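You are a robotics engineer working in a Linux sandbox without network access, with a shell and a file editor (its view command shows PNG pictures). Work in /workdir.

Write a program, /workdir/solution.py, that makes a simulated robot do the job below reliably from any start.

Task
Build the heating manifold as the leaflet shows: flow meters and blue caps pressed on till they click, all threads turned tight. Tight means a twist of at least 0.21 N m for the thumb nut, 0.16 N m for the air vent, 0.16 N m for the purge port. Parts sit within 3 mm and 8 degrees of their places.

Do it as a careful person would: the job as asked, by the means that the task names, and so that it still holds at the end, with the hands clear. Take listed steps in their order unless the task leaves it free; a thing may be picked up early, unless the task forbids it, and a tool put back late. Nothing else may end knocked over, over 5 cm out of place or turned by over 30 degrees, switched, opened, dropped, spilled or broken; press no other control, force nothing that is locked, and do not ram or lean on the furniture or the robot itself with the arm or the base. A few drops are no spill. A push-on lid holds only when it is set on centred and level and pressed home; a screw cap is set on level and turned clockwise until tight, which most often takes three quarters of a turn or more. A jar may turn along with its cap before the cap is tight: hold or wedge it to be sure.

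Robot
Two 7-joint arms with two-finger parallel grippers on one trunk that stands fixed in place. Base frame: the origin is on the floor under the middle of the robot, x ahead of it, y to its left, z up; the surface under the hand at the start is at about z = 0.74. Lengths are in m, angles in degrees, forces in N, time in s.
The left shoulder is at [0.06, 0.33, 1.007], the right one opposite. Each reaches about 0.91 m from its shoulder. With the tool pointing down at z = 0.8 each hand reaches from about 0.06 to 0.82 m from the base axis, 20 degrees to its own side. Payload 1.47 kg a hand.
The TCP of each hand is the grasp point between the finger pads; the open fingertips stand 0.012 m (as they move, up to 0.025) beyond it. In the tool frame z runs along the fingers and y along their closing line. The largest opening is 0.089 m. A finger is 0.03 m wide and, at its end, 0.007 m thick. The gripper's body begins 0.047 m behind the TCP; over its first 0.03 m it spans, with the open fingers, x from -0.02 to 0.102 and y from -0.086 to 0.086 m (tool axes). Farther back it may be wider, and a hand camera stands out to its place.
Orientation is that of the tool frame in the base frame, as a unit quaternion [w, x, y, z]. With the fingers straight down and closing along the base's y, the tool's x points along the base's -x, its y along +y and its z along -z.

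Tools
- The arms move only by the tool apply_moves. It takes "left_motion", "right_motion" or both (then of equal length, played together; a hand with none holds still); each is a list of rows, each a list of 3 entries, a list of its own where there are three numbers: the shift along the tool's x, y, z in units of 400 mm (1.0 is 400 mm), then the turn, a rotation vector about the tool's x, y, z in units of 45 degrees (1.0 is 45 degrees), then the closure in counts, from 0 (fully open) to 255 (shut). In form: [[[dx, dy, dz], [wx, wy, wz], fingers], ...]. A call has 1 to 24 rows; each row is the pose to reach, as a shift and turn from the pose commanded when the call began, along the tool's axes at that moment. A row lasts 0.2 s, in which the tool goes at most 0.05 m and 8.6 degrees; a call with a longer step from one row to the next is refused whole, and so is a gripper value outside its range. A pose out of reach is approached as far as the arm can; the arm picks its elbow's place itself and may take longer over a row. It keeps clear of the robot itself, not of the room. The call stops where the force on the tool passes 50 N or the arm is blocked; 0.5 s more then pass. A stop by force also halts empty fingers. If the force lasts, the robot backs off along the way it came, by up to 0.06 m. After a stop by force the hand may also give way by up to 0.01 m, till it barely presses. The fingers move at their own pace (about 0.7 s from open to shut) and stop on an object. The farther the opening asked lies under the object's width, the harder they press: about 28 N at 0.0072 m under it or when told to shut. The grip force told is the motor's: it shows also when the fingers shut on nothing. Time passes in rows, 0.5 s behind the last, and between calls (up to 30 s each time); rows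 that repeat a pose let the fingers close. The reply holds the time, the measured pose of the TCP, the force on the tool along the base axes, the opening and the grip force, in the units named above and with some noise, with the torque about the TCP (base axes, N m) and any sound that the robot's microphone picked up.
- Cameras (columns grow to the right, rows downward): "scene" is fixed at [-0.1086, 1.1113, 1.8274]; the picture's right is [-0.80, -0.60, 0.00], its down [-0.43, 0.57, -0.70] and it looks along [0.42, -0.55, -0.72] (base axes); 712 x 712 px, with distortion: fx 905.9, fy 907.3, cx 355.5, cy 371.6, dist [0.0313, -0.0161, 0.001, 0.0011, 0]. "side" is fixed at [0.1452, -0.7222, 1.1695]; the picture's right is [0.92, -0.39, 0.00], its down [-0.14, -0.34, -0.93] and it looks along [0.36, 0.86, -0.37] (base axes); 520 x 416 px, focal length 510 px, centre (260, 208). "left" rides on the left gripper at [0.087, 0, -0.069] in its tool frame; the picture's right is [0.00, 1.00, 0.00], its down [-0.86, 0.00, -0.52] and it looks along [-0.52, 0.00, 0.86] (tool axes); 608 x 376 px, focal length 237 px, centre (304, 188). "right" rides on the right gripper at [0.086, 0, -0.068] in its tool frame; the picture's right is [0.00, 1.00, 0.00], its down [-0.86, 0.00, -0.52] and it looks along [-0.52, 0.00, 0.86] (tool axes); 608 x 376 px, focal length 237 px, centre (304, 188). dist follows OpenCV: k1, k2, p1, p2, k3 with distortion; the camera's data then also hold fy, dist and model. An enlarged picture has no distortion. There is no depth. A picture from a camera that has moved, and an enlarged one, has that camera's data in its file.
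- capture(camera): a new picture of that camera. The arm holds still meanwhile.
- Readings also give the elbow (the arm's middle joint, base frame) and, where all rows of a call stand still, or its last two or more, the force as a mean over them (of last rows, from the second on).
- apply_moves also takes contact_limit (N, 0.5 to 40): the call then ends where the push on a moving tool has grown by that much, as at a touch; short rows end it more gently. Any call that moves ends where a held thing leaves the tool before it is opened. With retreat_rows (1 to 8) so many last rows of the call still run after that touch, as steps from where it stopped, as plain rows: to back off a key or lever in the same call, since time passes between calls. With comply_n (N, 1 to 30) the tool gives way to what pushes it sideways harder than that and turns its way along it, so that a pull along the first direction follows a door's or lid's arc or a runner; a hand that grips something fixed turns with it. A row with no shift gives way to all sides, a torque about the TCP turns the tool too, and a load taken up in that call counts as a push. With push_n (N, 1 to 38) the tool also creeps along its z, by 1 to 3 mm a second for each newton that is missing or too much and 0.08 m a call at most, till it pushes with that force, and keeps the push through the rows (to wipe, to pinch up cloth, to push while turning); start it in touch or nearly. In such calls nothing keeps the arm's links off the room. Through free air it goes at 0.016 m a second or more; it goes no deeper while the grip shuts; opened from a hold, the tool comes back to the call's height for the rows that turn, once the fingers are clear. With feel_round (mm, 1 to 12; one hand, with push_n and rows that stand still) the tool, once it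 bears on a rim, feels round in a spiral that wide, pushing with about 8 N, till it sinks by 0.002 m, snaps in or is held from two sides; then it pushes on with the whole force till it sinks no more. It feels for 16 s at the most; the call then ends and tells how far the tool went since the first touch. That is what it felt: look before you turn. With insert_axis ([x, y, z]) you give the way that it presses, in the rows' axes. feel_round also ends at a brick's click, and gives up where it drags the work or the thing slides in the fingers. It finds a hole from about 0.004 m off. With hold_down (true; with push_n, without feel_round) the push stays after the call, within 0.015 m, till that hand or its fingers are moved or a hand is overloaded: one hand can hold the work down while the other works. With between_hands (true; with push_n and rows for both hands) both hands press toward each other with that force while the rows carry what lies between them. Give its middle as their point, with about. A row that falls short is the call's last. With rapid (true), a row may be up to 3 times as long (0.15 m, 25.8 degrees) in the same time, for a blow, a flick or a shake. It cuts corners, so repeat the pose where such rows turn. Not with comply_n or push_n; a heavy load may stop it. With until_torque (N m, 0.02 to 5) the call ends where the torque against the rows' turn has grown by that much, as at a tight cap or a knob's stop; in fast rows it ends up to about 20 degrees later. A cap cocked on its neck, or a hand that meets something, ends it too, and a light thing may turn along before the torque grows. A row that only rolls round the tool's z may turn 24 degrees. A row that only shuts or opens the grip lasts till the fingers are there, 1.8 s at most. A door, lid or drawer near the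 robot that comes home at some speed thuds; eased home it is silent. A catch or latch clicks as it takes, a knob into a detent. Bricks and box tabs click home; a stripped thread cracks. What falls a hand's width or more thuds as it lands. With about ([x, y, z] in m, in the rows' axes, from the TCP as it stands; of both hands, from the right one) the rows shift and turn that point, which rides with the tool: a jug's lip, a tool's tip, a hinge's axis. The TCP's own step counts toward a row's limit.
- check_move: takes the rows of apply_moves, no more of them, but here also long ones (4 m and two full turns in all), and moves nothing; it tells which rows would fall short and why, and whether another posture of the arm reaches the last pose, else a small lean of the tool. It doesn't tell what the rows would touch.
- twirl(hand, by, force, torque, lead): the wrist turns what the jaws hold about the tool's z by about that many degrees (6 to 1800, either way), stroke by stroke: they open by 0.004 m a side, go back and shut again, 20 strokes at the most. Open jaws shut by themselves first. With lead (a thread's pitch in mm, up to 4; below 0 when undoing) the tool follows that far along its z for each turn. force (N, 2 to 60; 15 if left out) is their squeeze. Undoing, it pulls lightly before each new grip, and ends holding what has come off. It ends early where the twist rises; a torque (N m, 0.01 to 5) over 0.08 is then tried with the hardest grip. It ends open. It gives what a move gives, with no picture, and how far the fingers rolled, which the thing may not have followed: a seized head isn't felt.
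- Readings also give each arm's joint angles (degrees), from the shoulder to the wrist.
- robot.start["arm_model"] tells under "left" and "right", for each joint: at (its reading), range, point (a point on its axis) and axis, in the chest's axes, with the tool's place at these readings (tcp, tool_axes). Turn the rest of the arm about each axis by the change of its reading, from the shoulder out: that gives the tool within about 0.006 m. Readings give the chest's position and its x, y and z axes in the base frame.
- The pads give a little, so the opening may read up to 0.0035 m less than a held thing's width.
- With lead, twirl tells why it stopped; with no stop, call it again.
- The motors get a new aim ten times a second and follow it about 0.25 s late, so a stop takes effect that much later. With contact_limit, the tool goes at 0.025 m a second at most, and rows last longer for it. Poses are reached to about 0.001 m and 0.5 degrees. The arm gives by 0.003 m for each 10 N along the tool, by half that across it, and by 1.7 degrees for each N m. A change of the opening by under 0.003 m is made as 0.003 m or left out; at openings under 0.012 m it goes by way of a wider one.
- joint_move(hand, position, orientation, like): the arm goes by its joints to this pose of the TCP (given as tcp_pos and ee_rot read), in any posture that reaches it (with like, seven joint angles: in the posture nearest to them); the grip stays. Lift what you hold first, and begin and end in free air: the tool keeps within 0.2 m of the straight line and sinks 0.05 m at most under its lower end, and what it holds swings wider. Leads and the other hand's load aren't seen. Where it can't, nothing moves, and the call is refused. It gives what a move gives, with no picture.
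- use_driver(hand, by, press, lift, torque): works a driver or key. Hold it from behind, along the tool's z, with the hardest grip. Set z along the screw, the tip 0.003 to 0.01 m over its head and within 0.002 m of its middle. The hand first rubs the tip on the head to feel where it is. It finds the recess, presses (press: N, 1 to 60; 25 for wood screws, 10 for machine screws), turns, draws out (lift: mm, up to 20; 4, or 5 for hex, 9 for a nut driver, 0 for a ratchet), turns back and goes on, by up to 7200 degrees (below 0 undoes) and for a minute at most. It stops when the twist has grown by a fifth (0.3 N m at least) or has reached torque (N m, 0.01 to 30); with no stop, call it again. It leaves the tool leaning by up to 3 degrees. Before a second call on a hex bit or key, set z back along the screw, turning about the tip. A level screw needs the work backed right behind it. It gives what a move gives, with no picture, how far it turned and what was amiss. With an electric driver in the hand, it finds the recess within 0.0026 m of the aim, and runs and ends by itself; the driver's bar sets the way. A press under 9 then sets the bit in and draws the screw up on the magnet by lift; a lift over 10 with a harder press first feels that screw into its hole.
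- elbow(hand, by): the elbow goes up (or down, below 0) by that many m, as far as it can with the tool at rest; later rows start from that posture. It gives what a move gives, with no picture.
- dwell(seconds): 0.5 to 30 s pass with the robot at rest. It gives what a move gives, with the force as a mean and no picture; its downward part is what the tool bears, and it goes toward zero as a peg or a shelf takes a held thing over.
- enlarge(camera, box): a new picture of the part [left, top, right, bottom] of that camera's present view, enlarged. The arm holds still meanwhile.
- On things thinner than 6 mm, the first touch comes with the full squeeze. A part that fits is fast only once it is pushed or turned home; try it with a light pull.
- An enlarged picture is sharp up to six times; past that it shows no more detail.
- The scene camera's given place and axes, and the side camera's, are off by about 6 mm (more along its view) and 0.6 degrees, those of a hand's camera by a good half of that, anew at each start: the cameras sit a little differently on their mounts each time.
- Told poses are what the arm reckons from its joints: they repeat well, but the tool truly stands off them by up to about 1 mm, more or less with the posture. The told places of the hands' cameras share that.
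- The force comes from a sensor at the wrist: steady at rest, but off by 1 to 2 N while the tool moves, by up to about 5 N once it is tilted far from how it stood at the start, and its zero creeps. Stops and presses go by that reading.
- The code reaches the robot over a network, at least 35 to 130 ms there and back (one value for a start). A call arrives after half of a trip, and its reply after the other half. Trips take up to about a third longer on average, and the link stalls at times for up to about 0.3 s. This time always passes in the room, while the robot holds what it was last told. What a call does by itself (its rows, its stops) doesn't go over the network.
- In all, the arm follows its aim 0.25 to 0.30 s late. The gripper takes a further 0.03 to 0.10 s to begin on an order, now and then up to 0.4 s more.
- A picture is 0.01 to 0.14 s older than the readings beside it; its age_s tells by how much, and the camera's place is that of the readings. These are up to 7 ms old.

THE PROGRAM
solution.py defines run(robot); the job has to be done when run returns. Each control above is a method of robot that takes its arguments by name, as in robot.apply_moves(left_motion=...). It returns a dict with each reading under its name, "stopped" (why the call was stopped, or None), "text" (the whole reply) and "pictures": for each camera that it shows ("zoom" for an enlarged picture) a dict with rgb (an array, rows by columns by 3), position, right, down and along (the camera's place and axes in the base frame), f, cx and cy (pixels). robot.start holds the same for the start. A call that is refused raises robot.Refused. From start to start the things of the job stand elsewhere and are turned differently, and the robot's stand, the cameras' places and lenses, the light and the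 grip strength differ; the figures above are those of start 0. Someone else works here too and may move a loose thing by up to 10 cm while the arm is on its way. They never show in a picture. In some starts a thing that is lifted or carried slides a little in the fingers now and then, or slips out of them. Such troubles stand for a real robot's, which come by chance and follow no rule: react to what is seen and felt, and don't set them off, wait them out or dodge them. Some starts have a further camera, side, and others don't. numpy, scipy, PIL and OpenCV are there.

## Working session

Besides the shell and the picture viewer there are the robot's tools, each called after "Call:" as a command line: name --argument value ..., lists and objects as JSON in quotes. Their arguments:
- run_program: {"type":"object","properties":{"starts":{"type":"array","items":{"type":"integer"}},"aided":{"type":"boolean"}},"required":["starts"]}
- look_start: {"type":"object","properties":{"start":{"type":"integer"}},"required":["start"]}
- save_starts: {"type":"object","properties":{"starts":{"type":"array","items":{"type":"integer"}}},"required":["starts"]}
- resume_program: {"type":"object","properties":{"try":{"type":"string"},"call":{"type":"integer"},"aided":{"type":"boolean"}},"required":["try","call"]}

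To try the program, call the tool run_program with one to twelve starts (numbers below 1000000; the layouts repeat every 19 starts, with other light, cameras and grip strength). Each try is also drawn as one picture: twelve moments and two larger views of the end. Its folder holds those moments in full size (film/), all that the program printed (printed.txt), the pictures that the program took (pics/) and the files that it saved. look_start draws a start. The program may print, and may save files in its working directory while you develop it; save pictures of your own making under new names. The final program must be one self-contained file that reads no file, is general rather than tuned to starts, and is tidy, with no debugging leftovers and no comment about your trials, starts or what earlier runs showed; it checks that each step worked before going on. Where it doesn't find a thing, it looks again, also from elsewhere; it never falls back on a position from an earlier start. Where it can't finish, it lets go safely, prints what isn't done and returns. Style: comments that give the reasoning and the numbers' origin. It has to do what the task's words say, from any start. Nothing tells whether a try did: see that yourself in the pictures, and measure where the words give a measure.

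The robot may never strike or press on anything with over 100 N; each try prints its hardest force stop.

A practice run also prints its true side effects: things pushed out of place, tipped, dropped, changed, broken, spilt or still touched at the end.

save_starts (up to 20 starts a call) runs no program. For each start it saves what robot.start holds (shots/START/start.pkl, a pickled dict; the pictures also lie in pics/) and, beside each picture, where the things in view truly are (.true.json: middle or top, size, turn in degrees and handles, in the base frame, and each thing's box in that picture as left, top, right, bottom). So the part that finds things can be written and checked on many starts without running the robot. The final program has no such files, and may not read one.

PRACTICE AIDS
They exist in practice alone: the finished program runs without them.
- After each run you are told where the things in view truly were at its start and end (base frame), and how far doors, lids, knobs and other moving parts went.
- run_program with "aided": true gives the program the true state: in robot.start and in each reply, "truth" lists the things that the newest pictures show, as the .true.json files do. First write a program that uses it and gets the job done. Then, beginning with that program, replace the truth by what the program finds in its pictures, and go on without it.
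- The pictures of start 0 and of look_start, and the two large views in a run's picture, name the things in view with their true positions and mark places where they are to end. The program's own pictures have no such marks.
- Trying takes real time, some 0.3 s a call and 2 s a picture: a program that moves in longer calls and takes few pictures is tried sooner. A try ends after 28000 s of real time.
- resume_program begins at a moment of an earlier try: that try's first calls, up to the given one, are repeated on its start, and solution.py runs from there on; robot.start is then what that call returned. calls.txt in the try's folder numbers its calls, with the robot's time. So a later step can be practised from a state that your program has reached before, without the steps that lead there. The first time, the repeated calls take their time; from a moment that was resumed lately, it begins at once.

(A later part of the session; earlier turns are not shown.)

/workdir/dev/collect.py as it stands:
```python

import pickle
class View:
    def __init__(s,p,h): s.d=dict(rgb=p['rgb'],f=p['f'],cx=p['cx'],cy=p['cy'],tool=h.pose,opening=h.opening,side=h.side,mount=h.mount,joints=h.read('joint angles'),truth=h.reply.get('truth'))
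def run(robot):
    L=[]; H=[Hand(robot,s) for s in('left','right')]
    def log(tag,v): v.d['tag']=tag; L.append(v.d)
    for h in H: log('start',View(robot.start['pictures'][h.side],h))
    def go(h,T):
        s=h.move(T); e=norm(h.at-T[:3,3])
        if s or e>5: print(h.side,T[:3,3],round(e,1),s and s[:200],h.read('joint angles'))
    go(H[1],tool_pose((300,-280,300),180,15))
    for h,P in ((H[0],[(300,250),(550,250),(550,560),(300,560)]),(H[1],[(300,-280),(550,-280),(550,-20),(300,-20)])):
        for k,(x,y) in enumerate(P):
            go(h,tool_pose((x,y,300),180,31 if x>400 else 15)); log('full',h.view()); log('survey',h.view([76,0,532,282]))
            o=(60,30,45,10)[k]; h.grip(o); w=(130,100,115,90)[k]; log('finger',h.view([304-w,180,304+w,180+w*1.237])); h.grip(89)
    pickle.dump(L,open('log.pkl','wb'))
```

Call:
run_program --starts '[0,1,2,3,4,5,6,7,8,9]' --aided true

```text
start 0: the program ran to its end; ended at 54 s after 51 calls; force stops 0; side effects: none; picture: runs/018_start0/film.png
truly, at the start (base frame, m): back plate middle [0.452, 0.273, 0.777], turned -90.0 degrees; supply bar middle [0.451, 0.473, 0.764], turned 0.0 degrees; return bar middle [0.49, 0.0, 0.764], turned -1.0 degrees; clamp strap middle [0.322, 0.348, 0.745], turned -7.0 degrees; clamp strap middle [0.312, 0.21, 0.745], turned -9.0 degrees; lock ring middle [0.297, 0.681, 0.746], turned 53.0 degrees; valve insert middle [0.298, -0.233, 0.754], turned 32.0 degrees; lock ring middle [0.33, 0.738, 0.746], turned 57.0 degrees; valve insert middle [0.317, 0.072, 0.754], turned 54.0 degrees; lock ring middle [0.491, 0.655, 0.746], turned -175.0 degrees; valve insert middle [0.421, 0.087, 0.754], turned 44.0 degrees; thumb nut middle [0.607, 0.14, 0.747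], turned 133.0 degrees; thumb nut middle [0.673, -0.105, 0.747], turned 84.0 degrees; flow meter middle [0.672, 0.62, 0.749], turned 134.0 degrees; valve cap middle [0.464, -0.289, 0.756], turned 177.0 degrees; flow meter middle [0.369, 0.663, 0.749], turned -164.0 degrees
truly, at the end (base frame, m): back plate middle [0.452, 0.273, 0.777], turned -90.0 degrees; supply bar middle [0.451, 0.473, 0.764], turned 0.0 degrees; return bar middle [0.49, 0.0, 0.764], turned -1.0 degrees; clamp strap middle [0.322, 0.348, 0.745], turned -7.0 degrees; clamp strap middle [0.312, 0.21, 0.745], turned -9.0 degrees; lock ring middle [0.297, 0.681, 0.746], turned 53.0 degrees; valve insert middle [0.298, -0.233, 0.754], turned 32.0 degrees; lock ring middle [0.33, 0.738, 0.746], turned 57.0 degrees; valve insert middle [0.317, 0.072, 0.754], turned 54.0 degrees; lock ring middle [0.491, 0.655, 0.746], turned -175.0 degrees; valve insert middle [0.421, 0.087, 0.754], turned 44.0 degrees; thumb nut middle [0.607, 0.14, 0.747], turned 133.0 degrees; thumb nut middle [0.673, -0.105, 0.747], turned 84.0 degrees; flow meter middle [0.672, 0.62, 0.749], turned 134.0 degrees; valve cap middle [0.464, -0.289, 0.756], turned 177.0 degrees; flow meter middle [0.369, 0.663, 0.749], turned -164.0 degrees

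start 1: the program ran to its end; ended at 51 s after 51 calls; force stops 0; side effects: none; picture: runs/018_start1/film.png
truly, at the start (base frame, m): back plate middle [0.404, 0.171, 0.777], turned -94.0 degrees; supply bar middle [0.456, 0.397, 0.764], turned 0.0 degrees; return bar middle [0.398, -0.053, 0.764], turned 4.0 degrees; clamp strap middle [0.245, 0.327, 0.745], turned 167.0 degrees; clamp strap middle [0.254, 0.145, 0.745], turned -14.0 degrees; lock ring middle [0.632, 0.629, 0.746], turned -114.0 degrees; valve insert middle [0.506, -0.222, 0.754], turned 6.0 degrees; lock ring middle [0.232, 0.464, 0.746], turned -172.0 degrees; valve insert middle [0.595, 0.101, 0.754], turned -151.0 degrees; lock ring middle [0.399, 0.595, 0.746], turned -47.0 degrees; valve insert middle [0.262, -0.206, 0.754], turned 130.0 degrees; thumb nut middle [0.567, 0.181, 0.747], turned 62.0 degrees; thumb nut middle [0.565, 0.293, 0.747], turned -155.0 degrees; flow meter middle [0.646, 0.488, 0.749], turned -140.0 degrees; valve cap middle [0.579, -0.139, 0.756], turned -165.0 degrees; flow meter middle [0.285, 0.634, 0.749], turned -85.0 degrees
truly, at the end (base frame, m): back plate middle [0.404, 0.171, 0.777], turned -94.0 degrees; supply bar middle [0.456, 0.397, 0.764], turned 0.0 degrees; return bar middle [0.398, -0.053, 0.764], turned 4.0 degrees; clamp strap middle [0.245, 0.327, 0.745], turned 167.0 degrees; clamp strap middle [0.254, 0.145, 0.745], turned -14.0 degrees; lock ring middle [0.632, 0.629, 0.746], turned -114.0 degrees; valve insert middle [0.506, -0.222, 0.754], turned 6.0 degrees; lock ring middle [0.232, 0.464, 0.746], turned -172.0 degrees; valve insert middle [0.595, 0.101, 0.754], turned -151.0 degrees; lock ring middle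 [0.399, 0.595, 0.746], turned -47.0 degrees; valve insert middle [0.262, -0.206, 0.754], turned 130.0 degrees; thumb nut middle [0.567, 0.181, 0.747], turned 62.0 degrees; thumb nut middle [0.565, 0.293, 0.747], turned -155.0 degrees; flow meter middle [0.646, 0.488, 0.749], turned -140.0 degrees; valve cap middle [0.579, -0.139, 0.756], turned -165.0 degrees; flow meter middle [0.285, 0.634, 0.749], turned -85.0 degrees

start 2: the program ran to its end; ended at 54 s after 51 calls; force stops 0; side effects: none; picture: runs/018_start2/film.png
truly, at the start (base frame, m): back plate middle [0.48, 0.091, 0.777], turned -90.0 degrees; supply bar middle [0.451, 0.323, 0.764], turned 0.0 degrees; return bar middle [0.441, -0.145, 0.764], turned -8.0 degrees; clamp strap middle [0.337, 0.205, 0.745], turned 146.0 degrees; clamp strap middle [0.317, 0.066, 0.745], turned 162.0 degrees; lock ring middle [0.423, 0.544, 0.746], turned -87.0 degrees; valve insert middle [0.676, -0.275, 0.754], turned 101.0 degrees; lock ring middle [0.438, 0.622, 0.746], turned 123.0 degrees; valve insert middle [0.295, -0.029, 0.754], turned -171.0 degrees; lock ring middle [0.374, 0.508, 0.746], turned 117.0 degrees; valve insert middle [0.385, -0.373, 0.754], turned -40.0 degrees; thumb nut middle [0.602, 0.121, 0.747], turned -162.0 degrees; thumb nut middle [0.646, -0.193, 0.747], turned 150.0 degrees; flow meter middle [0.464, 0.482, 0.749], turned -28.0 degrees; valve cap middle [0.287, -0.36, 0.756], turned -71.0 degrees; flow meter middle [0.592, 0.393, 0.749], turned -1.0 degrees
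truly, at the end (base frame, m): back plate middle [0.48, 0.091, 0.777], turned -90.0 degrees; supply bar middle [0.451, 0.323, 0.764], turned 0.0 degrees; return bar middle [0.441, -0.145, 0.764], turned -8.0 degrees; clamp strap middle [0.337, 0.205, 0.745], turned 146.0 degrees; clamp strap middle [0.317, 0.066, 0.745], turned 162.0 degrees; lock ring middle [0.423, 0.544, 0.746], turned -87.0 degrees; valve insert middle [0.676, -0.275, 0.754], turned 101.0 degrees; lock ring middle [0.438, 0.622, 0.746], turned 123.0 degrees; valve insert middle [0.295, -0.029, 0.754], turned -171.0 degrees; lock ring middle [0.374, 0.508, 0.746], turned 117.0 degrees; valve insert middle [0.385, -0.373, 0.754], turned -40.0 degrees; thumb nut middle [0.602, 0.121, 0.747], turned -162.0 degrees; thumb nut middle [0.646, -0.193, 0.747], turned 150.0 degrees; flow meter middle [0.464, 0.482, 0.749], turned -28.0 degrees; valve cap middle [0.287, -0.36, 0.756], turned -71.0 degrees; flow meter middle [0.592, 0.393, 0.749], turned -1.0 degrees

start 3: the program ran to its end; ended at 53 s after 51 calls; force stops 0; side effects: none; picture: runs/018_start3/film.png
truly, at the start (base frame, m): back plate middle [0.415, 0.145, 0.777], turned -90.0 degrees; supply bar middle [0.442, 0.366, 0.764], turned 2.0 degrees; return bar middle [0.401, -0.082, 0.764], turned 0.0 degrees; clamp strap middle [0.592, 0.23, 0.745], turned -158.0 degrees; clamp strap middle [0.272, 0.012, 0.745], turned -130.0 degrees; lock ring middle [0.379, 0.579, 0.746], turned -151.0 degrees; valve insert middle [0.29, -0.365, 0.754], turned -82.0 degrees; lock ring middle [0.287, 0.297, 0.746], turned -123.0 degrees; valve insert middle [0.539, 0.038, 0.754], turned 165.0 degrees; lock ring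 middle [0.228, 0.393, 0.746], turned 173.0 degrees; valve insert middle [0.585, -0.16, 0.754], turned -10.0 degrees; thumb nut middle [0.584, 0.525, 0.747], turned 88.0 degrees; thumb nut middle [0.599, -0.02, 0.747], turned -33.0 degrees; flow meter middle [0.24, 0.159, 0.749], turned -73.0 degrees; valve cap middle [0.565, -0.264, 0.756], turned 135.0 degrees; flow meter middle [0.322, 0.659, 0.749], turned -132.0 degrees
truly, at the end (base frame, m): back plate middle [0.415, 0.145, 0.777], turned -90.0 degrees; supply bar middle [0.442, 0.366, 0.764], turned 2.0 degrees; return bar middle [0.401, -0.082, 0.764], turned 0.0 degrees; clamp strap middle [0.592, 0.23, 0.745], turned -158.0 degrees; clamp strap middle [0.272, 0.012, 0.745], turned -130.0 degrees; lock ring middle [0.379, 0.579, 0.746], turned -151.0 degrees; valve insert middle [0.29, -0.365, 0.754], turned -82.0 degrees; lock ring middle [0.287, 0.297, 0.746], turned -123.0 degrees; valve insert middle [0.539, 0.038, 0.754], turned 165.0 degrees; lock ring middle [0.228, 0.393, 0.746], turned 173.0 degrees; valve insert middle [0.585, -0.16, 0.754], turned -10.0 degrees; thumb nut middle [0.584, 0.525, 0.747], turned 88.0 degrees; thumb nut middle [0.599, -0.02, 0.747], turned -33.0 degrees; flow meter middle [0.24, 0.159, 0.749], turned -73.0 degrees; valve cap middle [0.565, -0.264, 0.756], turned 135.0 degrees; flow meter middle [0.322, 0.659, 0.749], turned -132.0 degrees

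start 4: the program ran to its end; ended at 52 s after 51 calls; force stops 0; side effects: none; picture: runs/018_start4/film.png
truly, at the start (base frame, m): back plate middle [0.515, 0.195, 0.777], turned -90.0 degrees; supply bar middle [0.483, 0.408, 0.764], turned -4.0 degrees; return bar middle [0.549, -0.035, 0.764], turned -2.0 degrees; clamp strap middle [0.361, 0.287, 0.745], turned 35.0 degrees; clamp strap middle [0.395, 0.078, 0.745], turned 5.0 degrees; lock ring middle [0.548, 0.622, 0.746], turned 109.0 degrees; valve insert middle [0.358, -0.073, 0.754], turned -151.0 degrees; lock ring middle [0.419, 0.588, 0.746], turned 59.0 degrees; valve insert middle [0.472, -0.213, 0.754], turned 68.0 degrees; lock ring middle [0.571, 0.711, 0.746], turned -33.0 degrees; valve insert middle [0.694, 0.153, 0.754], turned 53.0 degrees; thumb nut middle [0.646, 0.52, 0.747], turned 9.0 degrees; thumb nut middle [0.657, 0.205, 0.747], turned -76.0 degrees; flow meter middle [0.321, 0.54, 0.749], turned 123.0 degrees; valve cap middle [0.669, -0.111, 0.756], turned -41.0 degrees; flow meter middle [0.577, 0.477, 0.749], turned -6.0 degrees
truly, at the end (base frame, m): back plate middle [0.515, 0.195, 0.777], turned -90.0 degrees; supply bar middle [0.483, 0.408, 0.764], turned -4.0 degrees; return bar middle [0.549, -0.035, 0.764], turned -2.0 degrees; clamp strap middle [0.361, 0.287, 0.745], turned 35.0 degrees; clamp strap middle [0.395, 0.078, 0.745], turned 5.0 degrees; lock ring middle [0.548, 0.622, 0.746], turned 109.0 degrees; valve insert middle [0.358, -0.073, 0.754], turned -151.0 degrees; lock ring middle [0.419, 0.588, 0.746], turned 59.0 degrees; valve insert middle [0.472, -0.213, 0.754], turned 68.0 degrees; lock ring middle [0.571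, 0.711, 0.746], turned -33.0 degrees; valve insert middle [0.694, 0.153, 0.754], turned 53.0 degrees; thumb nut middle [0.646, 0.52, 0.747], turned 9.0 degrees; thumb nut middle [0.657, 0.205, 0.747], turned -76.0 degrees; flow meter middle [0.321, 0.54, 0.749], turned 123.0 degrees; valve cap middle [0.669, -0.111, 0.756], turned -41.0 degrees; flow meter middle [0.577, 0.477, 0.749], turned -6.0 degrees

start 5: the program ran to its end; ended at 52 s after 51 calls; force stops 0; side effects: none; picture: runs/018_start5/film.png
truly, at the start (base frame, m): back plate middle [0.474, 0.241, 0.777], turned -91.0 degrees; supply bar middle [0.513, 0.487, 0.764], turned 179.0 degrees; return bar middle [0.428, 0.008, 0.764], turned 5.0 degrees; clamp strap middle [0.324, 0.306, 0.745], turned -41.0 degrees; clamp strap middle [0.335, 0.135, 0.745], turned -33.0 degrees; lock ring middle [0.443, 0.425, 0.746], turned -4.0 degrees; valve insert middle [0.401, -0.184, 0.754], turned 12.0 degrees; lock ring middle [0.373, 0.747, 0.746], turned -24.0 degrees; valve insert middle [0.617, 0.157, 0.754], turned -98.0 degrees; lock ring middle [0.553, 0.679, 0.746], turned 173.0 degrees; valve insert middle [0.358, -0.254, 0.754], turned -174.0 degrees; thumb nut middle [0.622, 0.363, 0.747], turned 5.0 degrees; thumb nut middle [0.648, 0.201, 0.747], turned 174.0 degrees; flow meter middle [0.533, 0.782, 0.749], turned -173.0 degrees; valve cap middle [0.624, -0.03, 0.756], turned -168.0 degrees; flow meter middle [0.387, 0.669, 0.749], turned 29.0 degrees
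truly, at the end (base frame, m): back plate middle [0.474, 0.241, 0.777], turned -91.0 degrees; supply bar middle [0.513, 0.487, 0.764], turned 179.0 degrees; return bar middle [0.428, 0.008, 0.764], turned 5.0 degrees; clamp strap middle [0.324, 0.306, 0.745], turned -41.0 degrees; clamp strap middle [0.335, 0.135, 0.745], turned -33.0 degrees; lock ring middle [0.443, 0.425, 0.746], turned -4.0 degrees; valve insert middle [0.401, -0.184, 0.754], turned 12.0 degrees; lock ring middle [0.373, 0.747, 0.746], turned -24.0 degrees; valve insert middle [0.617, 0.157, 0.754], turned -98.0 degrees; lock ring middle [0.553, 0.679, 0.746], turned 173.0 degrees; valve insert middle [0.358, -0.254, 0.754], turned -174.0 degrees; thumb nut middle [0.622, 0.363, 0.747], turned 5.0 degrees; thumb nut middle [0.648, 0.201, 0.747], turned 174.0 degrees; flow meter middle [0.533, 0.782, 0.749], turned -173.0 degrees; valve cap middle [0.624, -0.03, 0.756], turned -168.0 degrees; flow meter middle [0.387, 0.669, 0.749], turned 29.0 degrees

start 6: the program ran to its end; ended at 54 s after 51 calls; force stops 0; side effects: none; picture: runs/018_start6/film.png
truly, at the start (base frame, m): back plate middle [0.445, 0.197, 0.777], turned -96.0 degrees; supply bar middle [0.444, 0.422, 0.764], turned 0.0 degrees; return bar middle [0.465, -0.032, 0.764], turned 1.0 degrees; clamp strap middle [0.305, 0.285, 0.745], turned -17.0 degrees; clamp strap middle [0.3, 0.122, 0.745], turned -2.0 degrees; lock ring middle [0.506, 0.756, 0.746], turned -64.0 degrees; valve insert middle [0.39, -0.089, 0.754], turned -101.0 degrees; lock ring middle [0.691, 0.63, 0.746], turned 28.0 degrees; valve insert middle [0.629, -0.233, 0.754], turned 137.0 degrees; lock ring middle [0.587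, 0.3, 0.746], turned -157.0 degrees; valve insert middle [0.286, 0.031, 0.754], turned 50.0 degrees; thumb nut middle [0.635, 0.035, 0.747], turned -153.0 degrees; thumb nut middle [0.61, 0.233, 0.747], turned 132.0 degrees; flow meter middle [0.291, 0.519, 0.749], turned 82.0 degrees; valve cap middle [0.38, -0.214, 0.756], turned 112.0 degrees; flow meter middle [0.628, 0.608, 0.749], turned -47.0 degrees
truly, at the end (base frame, m): back plate middle [0.445, 0.197, 0.777], turned -96.0 degrees; supply bar middle [0.444, 0.422, 0.764], turned 0.0 degrees; return bar middle [0.465, -0.032, 0.764], turned 1.0 degrees; clamp strap middle [0.305, 0.285, 0.745], turned -17.0 degrees; clamp strap middle [0.3, 0.122, 0.745], turned -2.0 degrees; lock ring middle [0.506, 0.756, 0.746], turned -64.0 degrees; valve insert middle [0.39, -0.089, 0.754], turned -101.0 degrees; lock ring middle [0.691, 0.63, 0.746], turned 28.0 degrees; valve insert middle [0.629, -0.233, 0.754], turned 137.0 degrees; lock ring middle [0.587, 0.3, 0.746], turned -157.0 degrees; valve insert middle [0.286, 0.031, 0.754], turned 50.0 degrees; thumb nut middle [0.635, 0.035, 0.747], turned -153.0 degrees; thumb nut middle [0.61, 0.233, 0.747], turned 132.0 degrees; flow meter middle [0.291, 0.519, 0.749], turned 82.0 degrees; valve cap middle [0.38, -0.214, 0.756], turned 112.0 degrees; flow meter middle [0.628, 0.608, 0.749], turned -47.0 degrees

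start 7: the program ran to its end; ended at 51 s after 51 calls; force stops 0; side effects: none; picture: runs/018_start7/film.png
truly, at the start (base frame, m): back plate middle [0.414, 0.234, 0.777], turned -94.0 degrees; supply bar middle [0.401, 0.473, 0.764], turned 0.0 degrees; return bar middle [0.426, 0.002, 0.764], turned -1.0 degrees; clamp strap middle [0.251, 0.351, 0.745], turned -170.0 degrees; clamp strap middle [0.228, 0.188, 0.745], turned -179.0 degrees; lock ring middle [0.276, 0.666, 0.746], turned 150.0 degrees; valve insert middle [0.376, -0.162, 0.754], turned -113.0 degrees; lock ring middle [0.67, 0.481, 0.746], turned 179.0 degrees; valve insert middle [0.281, 0.136, 0.754], turned 137.0 degrees; lock ring middle [0.551, 0.558, 0.746], turned 47.0 degrees; valve insert middle [0.574, 0.154, 0.754], turned 37.0 degrees; thumb nut middle [0.551, 0.243, 0.747], turned 167.0 degrees; thumb nut middle [0.579, 0.327, 0.747], turned -43.0 degrees; flow meter middle [0.337, 0.42, 0.749], turned 146.0 degrees; valve cap middle [0.38, -0.258, 0.756], turned -84.0 degrees; flow meter middle [0.474, 0.674, 0.749], turned 130.0 degrees
truly, at the end (base frame, m): back plate middle [0.414, 0.234, 0.777], turned -94.0 degrees; supply bar middle [0.401, 0.473, 0.764], turned 0.0 degrees; return bar middle [0.426, 0.002, 0.764], turned -1.0 degrees; clamp strap middle [0.251, 0.351, 0.745], turned -170.0 degrees; clamp strap middle [0.228, 0.188, 0.745], turned -179.0 degrees; lock ring middle [0.276, 0.666, 0.746], turned 150.0 degrees; valve insert middle [0.376, -0.162, 0.754], turned -113.0 degrees; lock ring middle [0.67, 0.481, 0.746], turned 179.0 degrees; valve insert middle [0.281, 0.136, 0.754], turned 137.0 degrees; lock ring middle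 [0.551, 0.558, 0.746], turned 47.0 degrees; valve insert middle [0.574, 0.154, 0.754], turned 37.0 degrees; thumb nut middle [0.551, 0.243, 0.747], turned 167.0 degrees; thumb nut middle [0.579, 0.327, 0.747], turned -43.0 degrees; flow meter middle [0.337, 0.42, 0.749], turned 146.0 degrees; valve cap middle [0.38, -0.258, 0.756], turned -84.0 degrees; flow meter middle [0.474, 0.674, 0.749], turned 130.0 degrees

start 8: the program ran to its end; ended at 53 s after 51 calls; force stops 0; side effects: none; picture: runs/018_start8/film.png
truly, at the start (base frame, m): back plate middle [0.392, 0.223, 0.777], turned -90.0 degrees; supply bar middle [0.509, 0.506, 0.764], turned 179.0 degrees; return bar middle [0.377, -0.017, 0.764], turned 1.0 degrees; clamp strap middle [0.251, 0.356, 0.745], turned -18.0 degrees; clamp strap middle [0.277, 0.155, 0.745], turned -4.0 degrees; lock ring middle [0.552, 0.602, 0.746], turned 68.0 degrees; valve insert middle [0.273, 0.056, 0.754], turned 102.0 degrees; lock ring middle [0.255, 0.637, 0.746], turned -16.0 degrees; valve insert middle [0.606, 0.024, 0.754], turned -113.0 degrees; lock ring middle [0.319, 0.644, 0.746], turned 179.0 degrees; valve insert middle [0.462, -0.198, 0.754], turned 118.0 degrees; thumb nut middle [0.624, 0.248, 0.747], turned 179.0 degrees; thumb nut middle [0.591, 0.185, 0.747], turned -152.0 degrees; flow meter middle [0.324, 0.427, 0.749], turned 118.0 degrees; valve cap middle [0.669, -0.083, 0.756], turned 58.0 degrees; flow meter middle [0.529, 0.279, 0.749], turned -148.0 degrees
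truly, at the end (base frame, m): back plate middle [0.392, 0.223, 0.777], turned -90.0 degrees; supply bar middle [0.509, 0.506, 0.764], turned 179.0 degrees; return bar middle [0.377, -0.017, 0.764], turned 1.0 degrees; clamp strap middle [0.251, 0.356, 0.745], turned -18.0 degrees; clamp strap middle [0.277, 0.155, 0.745], turned -4.0 degrees; lock ring middle [0.552, 0.602, 0.746], turned 68.0 degrees; valve insert middle [0.273, 0.056, 0.754], turned 102.0 degrees; lock ring middle [0.255, 0.637, 0.746], turned -16.0 degrees; valve insert middle [0.606, 0.024, 0.754], turned -113.0 degrees; lock ring middle [0.319, 0.644, 0.746], turned 179.0 degrees; valve insert middle [0.462, -0.198, 0.754], turned 118.0 degrees; thumb nut middle [0.624, 0.248, 0.747], turned 179.0 degrees; thumb nut middle [0.591, 0.185, 0.747], turned -152.0 degrees; flow meter middle [0.324, 0.427, 0.749], turned 118.0 degrees; valve cap middle [0.669, -0.083, 0.756], turned 58.0 degrees; flow meter middle [0.529, 0.279, 0.749], turned -148.0 degrees

start 9: the program ran to its end; ended at 55 s after 51 calls; force stops 0; side effects: none; picture: runs/018_start9/film.png
truly, at the start (base frame, m): back plate middle [0.539, 0.272, 0.777], turned -89.0 degrees; supply bar middle [0.551, 0.473, 0.764], turned 0.0 degrees; return bar middle [0.597, -0.011, 0.764], turned -4.0 degrees; clamp strap middle [0.394, 0.337, 0.745], turned 19.0 degrees; clamp strap middle [0.423, 0.173, 0.745], turned 2.0 degrees; lock ring middle [0.658, 0.773, 0.746], turned 150.0 degrees; valve insert middle [0.467, 0.074, 0.754], turned 126.0 degrees; lock ring middle [0.749, 0.552, 0.746], turned 129.0 degrees; valve insert middle [0.787, -0.026, 0.754], turned 135.0 degrees; lock ring middle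 [0.649, 0.376, 0.746], turned 56.0 degrees; valve insert middle [0.398, 0.064, 0.754], turned 171.0 degrees; thumb nut middle [0.715, 0.268, 0.747], turned 23.0 degrees; thumb nut middle [0.748, 0.165, 0.747], turned -59.0 degrees; flow meter middle [0.47, 0.674, 0.749], turned 174.0 degrees; valve cap middle [0.505, -0.257, 0.756], turned -89.0 degrees; flow meter middle [0.403, 0.63, 0.749], turned 2.0 degrees
truly, at the end (base frame, m): back plate middle [0.539, 0.272, 0.777], turned -89.0 degrees; supply bar middle [0.551, 0.473, 0.764], turned 0.0 degrees; return bar middle [0.597, -0.011, 0.764], turned -4.0 degrees; clamp strap middle [0.394, 0.337, 0.745], turned 19.0 degrees; clamp strap middle [0.423, 0.173, 0.745], turned 2.0 degrees; lock ring middle [0.658, 0.773, 0.746], turned 150.0 degrees; valve insert middle [0.467, 0.074, 0.754], turned 126.0 degrees; lock ring middle [0.749, 0.552, 0.746], turned 129.0 degrees; valve insert middle [0.787, -0.026, 0.754], turned 135.0 degrees; lock ring middle [0.649, 0.376, 0.746], turned 56.0 degrees; valve insert middle [0.398, 0.064, 0.754], turned 171.0 degrees; thumb nut middle [0.715, 0.268, 0.747], turned 23.0 degrees; thumb nut middle [0.748, 0.165, 0.747], turned -59.0 degrees; flow meter middle [0.47, 0.674, 0.749], turned 174.0 degrees; valve cap middle [0.505, -0.257, 0.756], turned -89.0 degrees; flow meter middle [0.403, 0.63, 0.749], turned 2.0 degrees
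```

Call:
run_program --starts '[10,11,12,13,14,15,16,17,18]' --aided true

```text
start 10: the program ran to its end; ended at 52 s after 51 calls; force stops 0; side effects: none; picture: runs/019_start10/film.png
truly, at the start (base frame, m): back plate middle [0.458, 0.157, 0.777], turned -90.0 degrees; supply bar middle [0.451, 0.373, 0.764], turned 0.0 degrees; return bar middle [0.496, -0.068, 0.764], turned -8.0 degrees; clamp strap middle [0.31, 0.215, 0.745], turned 151.0 degrees; clamp strap middle [0.293, 0.076, 0.745], turned -2.0 degrees; lock ring middle [0.626, 0.524, 0.746], turned 46.0 degrees; valve insert middle [0.286, -0.156, 0.754], turned 51.0 degrees; lock ring middle [0.656, 0.348, 0.746], turned 60.0 degrees; valve insert middle [0.357, -0.26, 0.754], turned -96.0 degrees; lock ring middle [0.392, 0.593, 0.746], turned 83.0 degrees; valve insert middle [0.385, -0.302, 0.754], turned 87.0 degrees; thumb nut middle [0.607, 0.108, 0.747], turned 155.0 degrees; thumb nut middle [0.65, 0.202, 0.747], turned -111.0 degrees; flow meter middle [0.286, 0.637, 0.749], turned -79.0 degrees; valve cap middle [0.662, -0.227, 0.756], turned -62.0 degrees; flow meter middle [0.536, 0.437, 0.749], turned 173.0 degrees
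truly, at the end (base frame, m): back plate middle [0.458, 0.157, 0.777], turned -90.0 degrees; supply bar middle [0.451, 0.373, 0.764], turned 0.0 degrees; return bar middle [0.496, -0.068, 0.764], turned -8.0 degrees; clamp strap middle [0.31, 0.215, 0.745], turned 151.0 degrees; clamp strap middle [0.293, 0.076, 0.745], turned -2.0 degrees; lock ring middle [0.626, 0.524, 0.746], turned 46.0 degrees; valve insert middle [0.286, -0.156, 0.754], turned 51.0 degrees; lock ring middle [0.656, 0.348, 0.746], turned 60.0 degrees; valve insert middle [0.357, -0.26, 0.754], turned -96.0 degrees; lock ring middle [0.392, 0.593, 0.746], turned 83.0 degrees; valve insert middle [0.385, -0.302, 0.754], turned 87.0 degrees; thumb nut middle [0.607, 0.108, 0.747], turned 155.0 degrees; thumb nut middle [0.65, 0.202, 0.747], turned -111.0 degrees; flow meter middle [0.286, 0.637, 0.749], turned -79.0 degrees; valve cap middle [0.662, -0.227, 0.756], turned -62.0 degrees; flow meter middle [0.536, 0.437, 0.749], turned 173.0 degrees

start 11: the program ran to its end; ended at 56 s after 51 calls; force stops 0; side effects: none; picture: runs/019_start11/film.png
truly, at the start (base frame, m): back plate middle [0.463, 0.272, 0.777], turned -93.0 degrees; supply bar middle [0.447, 0.478, 0.764], turned -1.0 degrees; return bar middle [0.43, 0.008, 0.764], turned -1.0 degrees; clamp strap middle [0.32, 0.277, 0.745], turned 26.0 degrees; clamp strap middle [0.312, 0.113, 0.745], turned -148.0 degrees; lock ring middle [0.348, 0.643, 0.746], turned 106.0 degrees; valve insert middle [0.274, 0.082, 0.754], turned 3.0 degrees; lock ring middle [0.592, 0.626, 0.746], turned -169.0 degrees; valve insert middle [0.586, -0.211, 0.754], turned 74.0 degrees; lock ring middle [0.407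, 0.67, 0.746], turned 29.0 degrees; valve insert middle [0.5, -0.146, 0.754], turned -54.0 degrees; thumb nut middle [0.643, 0.322, 0.747], turned -3.0 degrees; thumb nut middle [0.672, -0.086, 0.747], turned 8.0 degrees; flow meter middle [0.663, 0.517, 0.749], turned 102.0 degrees; valve cap middle [0.324, -0.252, 0.756], turned 82.0 degrees; flow meter middle [0.345, 0.735, 0.749], turned -13.0 degrees
truly, at the end (base frame, m): back plate middle [0.463, 0.272, 0.777], turned -93.0 degrees; supply bar middle [0.447, 0.478, 0.764], turned -1.0 degrees; return bar middle [0.43, 0.008, 0.764], turned -1.0 degrees; clamp strap middle [0.32, 0.277, 0.745], turned 26.0 degrees; clamp strap middle [0.312, 0.113, 0.745], turned -148.0 degrees; lock ring middle [0.348, 0.643, 0.746], turned 106.0 degrees; valve insert middle [0.274, 0.082, 0.754], turned 3.0 degrees; lock ring middle [0.592, 0.626, 0.746], turned -169.0 degrees; valve insert middle [0.586, -0.211, 0.754], turned 74.0 degrees; lock ring middle [0.407, 0.67, 0.746], turned 29.0 degrees; valve insert middle [0.5, -0.146, 0.754], turned -54.0 degrees; thumb nut middle [0.643, 0.322, 0.747], turned -3.0 degrees; thumb nut middle [0.672, -0.086, 0.747], turned 8.0 degrees; flow meter middle [0.663, 0.517, 0.749], turned 102.0 degrees; valve cap middle [0.324, -0.252, 0.756], turned 82.0 degrees; flow meter middle [0.345, 0.735, 0.749], turned -13.0 degrees

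start 12: the program ran to its end; ended at 52 s after 51 calls; force stops 0; side effects: none; picture: runs/019_start12/film.png
truly, at the start (base frame, m): back plate middle [0.583, 0.268, 0.777], turned -84.0 degrees; supply bar middle [0.531, 0.489, 0.764], turned 0.0 degrees; return bar middle [0.587, -0.008, 0.764], turned 4.0 degrees; clamp strap middle [0.397, 0.33, 0.745], turned -2.0 degrees; clamp strap middle [0.41, 0.177, 0.745], turned -4.0 degrees; lock ring middle [0.787, 0.666, 0.746], turned -67.0 degrees; valve insert middle [0.56, 0.076, 0.754], turned 104.0 degrees; lock ring middle [0.451, 0.752, 0.746], turned 84.0 degrees; valve insert middle [0.587, -0.154, 0.754], turned -161.0 degrees; lock ring middle [0.67, 0.691, 0.746], turned -164.0 degrees; valve insert middle [0.388, -0.161, 0.754], turned -128.0 degrees; thumb nut middle [0.742, 0.116, 0.747], turned 14.0 degrees; thumb nut middle [0.733, 0.212, 0.747], turned 28.0 degrees; flow meter middle [0.609, 0.701, 0.749], turned -71.0 degrees; valve cap middle [0.73, -0.115, 0.756], turned -39.0 degrees; flow meter middle [0.538, 0.66, 0.749], turned -152.0 degrees
truly, at the end (base frame, m): back plate middle [0.583, 0.268, 0.777], turned -84.0 degrees; supply bar middle [0.531, 0.489, 0.764], turned 0.0 degrees; return bar middle [0.587, -0.008, 0.764], turned 4.0 degrees; clamp strap middle [0.397, 0.33, 0.745], turned -2.0 degrees; clamp strap middle [0.41, 0.177, 0.745], turned -4.0 degrees; lock ring middle [0.787, 0.666, 0.746], turned -67.0 degrees; valve insert middle [0.56, 0.076, 0.754], turned 104.0 degrees; lock ring middle [0.451, 0.752, 0.746], turned 84.0 degrees; valve insert middle [0.587, -0.154, 0.754], turned -161.0 degrees; lock ring middle [0.67, 0.691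, 0.746], turned -164.0 degrees; valve insert middle [0.388, -0.161, 0.754], turned -128.0 degrees; thumb nut middle [0.742, 0.116, 0.747], turned 14.0 degrees; thumb nut middle [0.733, 0.212, 0.747], turned 28.0 degrees; flow meter middle [0.609, 0.701, 0.749], turned -71.0 degrees; valve cap middle [0.73, -0.115, 0.756], turned -39.0 degrees; flow meter middle [0.538, 0.66, 0.749], turned -152.0 degrees

start 13: the program ran to its end; ended at 52 s after 51 calls; force stops 0; side effects: none; picture: runs/019_start13/film.png
truly, at the start (base frame, m): back plate middle [0.528, 0.286, 0.777], turned -89.0 degrees; supply bar middle [0.497, 0.544, 0.764], turned 4.0 degrees; return bar middle [0.501, 0.065, 0.764], turned -1.0 degrees; clamp strap middle [0.411, 0.335, 0.745], turned 3.0 degrees; clamp strap middle [0.338, 0.235, 0.745], turned -6.0 degrees; lock ring middle [0.39, 0.772, 0.746], turned 67.0 degrees; valve insert middle [0.417, 0.126, 0.754], turned 77.0 degrees; lock ring middle [0.623, 0.761, 0.746], turned -96.0 degrees; valve insert middle [0.404, 0.228, 0.754], turned -23.0 degrees; lock ring middle [0.721, 0.614, 0.746], turned -85.0 degrees; valve insert middle [0.337, -0.172, 0.754], turned 64.0 degrees; thumb nut middle [0.642, 0.399, 0.747], turned -95.0 degrees; thumb nut middle [0.696, 0.234, 0.747], turned -82.0 degrees; flow meter middle [0.369, 0.442, 0.749], turned -123.0 degrees; valve cap middle [0.539, -0.21, 0.756], turned 43.0 degrees; flow meter middle [0.456, 0.811, 0.749], turned -150.0 degrees
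truly, at the end (base frame, m): back plate middle [0.528, 0.286, 0.777], turned -89.0 degrees; supply bar middle [0.497, 0.544, 0.764], turned 4.0 degrees; return bar middle [0.501, 0.065, 0.764], turned -1.0 degrees; clamp strap middle [0.411, 0.335, 0.745], turned 3.0 degrees; clamp strap middle [0.338, 0.235, 0.745], turned -6.0 degrees; lock ring middle [0.39, 0.772, 0.746], turned 67.0 degrees; valve insert middle [0.417, 0.126, 0.754], turned 77.0 degrees; lock ring middle [0.623, 0.761, 0.746], turned -96.0 degrees; valve insert middle [0.404, 0.228, 0.754], turned -23.0 degrees; lock ring middle [0.721, 0.614, 0.746], turned -85.0 degrees; valve insert middle [0.337, -0.172, 0.754], turned 64.0 degrees; thumb nut middle [0.642, 0.399, 0.747], turned -95.0 degrees; thumb nut middle [0.696, 0.234, 0.747], turned -82.0 degrees; flow meter middle [0.369, 0.442, 0.749], turned -123.0 degrees; valve cap middle [0.539, -0.21, 0.756], turned 43.0 degrees; flow meter middle [0.456, 0.811, 0.749], turned -150.0 degrees

start 14: the program ran to its end; ended at 54 s after 51 calls; force stops 0; side effects: none; picture: runs/019_start14/film.png
truly, at the start (base frame, m): back plate middle [0.444, 0.278, 0.777], turned -91.0 degrees; supply bar middle [0.399, 0.539, 0.764], turned 0.0 degrees; return bar middle [0.383, 0.039, 0.764], turned 0.0 degrees; clamp strap middle [0.294, 0.347, 0.745], turned -2.0 degrees; clamp strap middle [0.281, 0.153, 0.745], turned -42.0 degrees; lock ring middle [0.264, 0.71, 0.746], turned 43.0 degrees; valve insert middle [0.3, -0.132, 0.754], turned 30.0 degrees; lock ring middle [0.317, 0.722, 0.746], turned 29.0 degrees; valve insert middle [0.342, -0.228, 0.754], turned 2.0 degrees; lock ring middle [0.572, 0.76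, 0.746], turned 3.0 degrees; valve insert middle [0.263, 0.233, 0.754], turned -72.0 degrees; thumb nut middle [0.536, 0.467, 0.747], turned -169.0 degrees; thumb nut middle [0.584, 0.334, 0.747], turned 132.0 degrees; flow meter middle [0.421, 0.699, 0.749], turned -156.0 degrees; valve cap middle [0.557, -0.194, 0.756], turned 126.0 degrees; flow meter middle [0.659, 0.606, 0.749], turned -43.0 degrees
truly, at the end (base frame, m): back plate middle [0.444, 0.278, 0.777], turned -91.0 degrees; supply bar middle [0.399, 0.539, 0.764], turned 0.0 degrees; return bar middle [0.383, 0.039, 0.764], turned 0.0 degrees; clamp strap middle [0.294, 0.347, 0.745], turned -2.0 degrees; clamp strap middle [0.281, 0.153, 0.745], turned -42.0 degrees; lock ring middle [0.264, 0.71, 0.746], turned 43.0 degrees; valve insert middle [0.3, -0.132, 0.754], turned 30.0 degrees; lock ring middle [0.317, 0.722, 0.746], turned 29.0 degrees; valve insert middle [0.342, -0.228, 0.754], turned 2.0 degrees; lock ring middle [0.572, 0.76, 0.746], turned 3.0 degrees; valve insert middle [0.263, 0.233, 0.754], turned -72.0 degrees; thumb nut middle [0.536, 0.467, 0.747], turned -169.0 degrees; thumb nut middle [0.584, 0.334, 0.747], turned 132.0 degrees; flow meter middle [0.421, 0.699, 0.749], turned -156.0 degrees; valve cap middle [0.557, -0.194, 0.756], turned 126.0 degrees; flow meter middle [0.659, 0.606, 0.749], turned -43.0 degrees

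start 15: the program ran to its end; ended at 54 s after 51 calls; force stops 0; side effects: none; picture: runs/019_start15/film.png
truly, at the start (base frame, m): back plate middle [0.475, 0.312, 0.777], turned -87.0 degrees; supply bar middle [0.421, 0.517, 0.764], turned 1.0 degrees; return bar middle [0.437, 0.074, 0.764], turned 3.0 degrees; clamp strap middle [0.318, 0.365, 0.745], turned 11.0 degrees; clamp strap middle [0.332, 0.193, 0.745], turned 5.0 degrees; lock ring middle [0.321, 0.803, 0.746], turned 143.0 degrees; valve insert middle [0.666, -0.184, 0.754], turned -3.0 degrees; lock ring middle [0.339, 0.75, 0.746], turned -64.0 degrees; valve insert middle [0.471, 0.01, 0.754], turned 3.0 degrees; lock ring middle [0.454, 0.705, 0.746], turned 81.0 degrees; valve insert middle [0.285, -0.099, 0.754], turned -120.0 degrees; thumb nut middle [0.679, 0.392, 0.747], turned -134.0 degrees; thumb nut middle [0.605, 0.364, 0.747], turned -11.0 degrees; flow meter middle [0.393, 0.706, 0.749], turned -95.0 degrees; valve cap middle [0.493, -0.104, 0.756], turned -112.0 degrees; flow meter middle [0.622, 0.586, 0.749], turned -160.0 degrees
truly, at the end (base frame, m): back plate middle [0.475, 0.312, 0.777], turned -87.0 degrees; supply bar middle [0.421, 0.517, 0.764], turned 1.0 degrees; return bar middle [0.437, 0.074, 0.764], turned 3.0 degrees; clamp strap middle [0.318, 0.365, 0.745], turned 11.0 degrees; clamp strap middle [0.332, 0.193, 0.745], turned 5.0 degrees; lock ring middle [0.321, 0.803, 0.746], turned 143.0 degrees; valve insert middle [0.666, -0.184, 0.754], turned -3.0 degrees; lock ring middle [0.339, 0.75, 0.746], turned -64.0 degrees; valve insert middle [0.471, 0.01, 0.754], turned 3.0 degrees; lock ring middle [0.454, 0.705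, 0.746], turned 81.0 degrees; valve insert middle [0.285, -0.099, 0.754], turned -120.0 degrees; thumb nut middle [0.679, 0.392, 0.747], turned -134.0 degrees; thumb nut middle [0.605, 0.364, 0.747], turned -11.0 degrees; flow meter middle [0.393, 0.706, 0.749], turned -95.0 degrees; valve cap middle [0.493, -0.104, 0.756], turned -112.0 degrees; flow meter middle [0.622, 0.586, 0.749], turned -160.0 degrees

start 16: the program ran to its end; ended at 51 s after 51 calls; force stops 0; side effects: none; picture: runs/019_start16/film.png
truly, at the start (base frame, m): back plate middle [0.512, 0.197, 0.777], turned -89.0 degrees; supply bar middle [0.536, 0.445, 0.764], turned 2.0 degrees; return bar middle [0.47, -0.047, 0.764], turned 2.0 degrees; clamp strap middle [0.367, 0.226, 0.745], turned -34.0 degrees; clamp strap middle [0.372, 0.095, 0.745], turned -16.0 degrees; lock ring middle [0.512, 0.703, 0.746], turned 147.0 degrees; valve insert middle [0.556, -0.221, 0.754], turned -174.0 degrees; lock ring middle [0.395, 0.676, 0.746], turned -98.0 degrees; valve insert middle [0.636, 0.093, 0.754], turned 46.0 degrees; lock ring middle [0.33, 0.458, 0.746], turned -87.0 degrees; valve insert middle [0.426, -0.312, 0.754], turned -106.0 degrees; thumb nut middle [0.656, 0.554, 0.747], turned -174.0 degrees; thumb nut middle [0.636, 0.234, 0.747], turned 49.0 degrees; flow meter middle [0.445, 0.625, 0.749], turned -105.0 degrees; valve cap middle [0.453, -0.231, 0.756], turned -66.0 degrees; flow meter middle [0.37, 0.612, 0.749], turned 140.0 degrees
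truly, at the end (base frame, m): back plate middle [0.512, 0.197, 0.777], turned -89.0 degrees; supply bar middle [0.536, 0.445, 0.764], turned 2.0 degrees; return bar middle [0.47, -0.047, 0.764], turned 2.0 degrees; clamp strap middle [0.367, 0.226, 0.745], turned -34.0 degrees; clamp strap middle [0.372, 0.095, 0.745], turned -16.0 degrees; lock ring middle [0.512, 0.703, 0.746], turned 147.0 degrees; valve insert middle [0.556, -0.221, 0.754], turned -174.0 degrees; lock ring middle [0.395, 0.676, 0.746], turned -98.0 degrees; valve insert middle [0.636, 0.093, 0.754], turned 46.0 degrees; lock ring middle [0.33, 0.458, 0.746], turned -87.0 degrees; valve insert middle [0.426, -0.312, 0.754], turned -106.0 degrees; thumb nut middle [0.656, 0.554, 0.747], turned -174.0 degrees; thumb nut middle [0.636, 0.234, 0.747], turned 49.0 degrees; flow meter middle [0.445, 0.625, 0.749], turned -105.0 degrees; valve cap middle [0.453, -0.231, 0.756], turned -66.0 degrees; flow meter middle [0.37, 0.612, 0.749], turned 140.0 degrees

start 17: the program ran to its end; ended at 57 s after 51 calls; force stops 0; side effects: none; picture: runs/019_start17/film.png
truly, at the start (base frame, m): back plate middle [0.422, 0.22, 0.777], turned -91.0 degrees; supply bar middle [0.401, 0.473, 0.764], turned 0.0 degrees; return bar middle [0.38, -0.007, 0.764], turned -3.0 degrees; clamp strap middle [0.26, 0.357, 0.745], turned -8.0 degrees; clamp strap middle [0.261, 0.188, 0.745], turned 170.0 degrees; lock ring middle [0.353, 0.727, 0.746], turned 114.0 degrees; valve insert middle [0.284, -0.182, 0.754], turned -103.0 degrees; lock ring middle [0.224, 0.638, 0.746], turned -143.0 degrees; valve insert middle [0.238, -0.156, 0.754], turned 88.0 degrees; lock ring middle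 [0.587, 0.634, 0.746], turned -170.0 degrees; valve insert middle [0.425, -0.156, 0.754], turned -41.0 degrees; thumb nut middle [0.623, 0.513, 0.747], turned -24.0 degrees; thumb nut middle [0.601, 0.428, 0.747], turned 37.0 degrees; flow meter middle [0.294, 0.647, 0.749], turned -164.0 degrees; valve cap middle [0.364, -0.282, 0.756], turned 10.0 degrees; flow meter middle [0.59, 0.281, 0.749], turned 42.0 degrees
truly, at the end (base frame, m): back plate middle [0.422, 0.22, 0.777], turned -91.0 degrees; supply bar middle [0.401, 0.473, 0.764], turned 0.0 degrees; return bar middle [0.38, -0.007, 0.764], turned -3.0 degrees; clamp strap middle [0.26, 0.357, 0.745], turned -8.0 degrees; clamp strap middle [0.261, 0.188, 0.745], turned 170.0 degrees; lock ring middle [0.353, 0.727, 0.746], turned 114.0 degrees; valve insert middle [0.284, -0.182, 0.754], turned -103.0 degrees; lock ring middle [0.224, 0.638, 0.746], turned -143.0 degrees; valve insert middle [0.238, -0.156, 0.754], turned 88.0 degrees; lock ring middle [0.587, 0.634, 0.746], turned -170.0 degrees; valve insert middle [0.425, -0.156, 0.754], turned -41.0 degrees; thumb nut middle [0.623, 0.513, 0.747], turned -24.0 degrees; thumb nut middle [0.601, 0.428, 0.747], turned 37.0 degrees; flow meter middle [0.294, 0.647, 0.749], turned -164.0 degrees; valve cap middle [0.364, -0.282, 0.756], turned 10.0 degrees; flow meter middle [0.59, 0.281, 0.749], turned 42.0 degrees

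start 18: the program ran to its end; ended at 51 s after 51 calls; force stops 0; side effects: none; picture: runs/019_start18/film.png
truly, at the start (base frame, m): back plate middle [0.551, 0.254, 0.777], turned -89.0 degrees; supply bar middle [0.529, 0.489, 0.764], turned -2.0 degrees; return bar middle [0.607, 0.002, 0.764], turned -1.0 degrees; clamp strap middle [0.427, 0.334, 0.745], turned 10.0 degrees; clamp strap middle [0.428, 0.172, 0.745], turned 9.0 degrees; lock ring middle [0.726, 0.608, 0.746], turned 66.0 degrees; valve insert middle [0.381, 0.145, 0.754], turned 104.0 degrees; lock ring middle [0.815, 0.597, 0.746], turned -65.0 degrees; valve insert middle [0.393, 0.067, 0.754], turned -123.0 degrees; lock ring middle [0.679, 0.773, 0.746], turned -127.0 degrees; valve insert middle [0.617, -0.144, 0.754], turned 38.0 degrees; thumb nut middle [0.74, 0.279, 0.747], turned 48.0 degrees; thumb nut middle [0.674, 0.259, 0.747], turned 57.0 degrees; flow meter middle [0.483, 0.771, 0.749], turned -54.0 degrees; valve cap middle [0.712, -0.094, 0.756], turned -26.0 degrees; flow meter middle [0.562, 0.636, 0.749], turned -161.0 degrees
truly, at the end (base frame, m): back plate middle [0.551, 0.254, 0.777], turned -89.0 degrees; supply bar middle [0.529, 0.489, 0.764], turned -2.0 degrees; return bar middle [0.607, 0.002, 0.764], turned -1.0 degrees; clamp strap middle [0.427, 0.334, 0.745], turned 10.0 degrees; clamp strap middle [0.428, 0.172, 0.745], turned 9.0 degrees; lock ring middle [0.726, 0.608, 0.746], turned 66.0 degrees; valve insert middle [0.381, 0.145, 0.754], turned 104.0 degrees; lock ring middle [0.815, 0.597, 0.746], turned -65.0 degrees; valve insert middle [0.393, 0.067, 0.754], turned -123.0 degrees; lock ring middle [0.679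, 0.773, 0.746], turned -127.0 degrees; valve insert middle [0.617, -0.144, 0.754], turned 38.0 degrees; thumb nut middle [0.74, 0.279, 0.747], turned 48.0 degrees; thumb nut middle [0.674, 0.259, 0.747], turned 57.0 degrees; flow meter middle [0.483, 0.771, 0.749], turned -54.0 degrees; valve cap middle [0.712, -0.094, 0.756], turned -26.0 degrees; flow meter middle [0.562, 0.636, 0.749], turned -161.0 degrees
```

```bash
cd /workdir; ls runs | tail -20
```

```text
017_start7
018_start0
018_start1
018_start2
018_start3
018_start4
018_start5
018_start6
018_start7
018_start8
018_start9
019_start10
019_start11
019_start12
019_start13
019_start14
019_start15
019_start16
019_start17
019_start18
```

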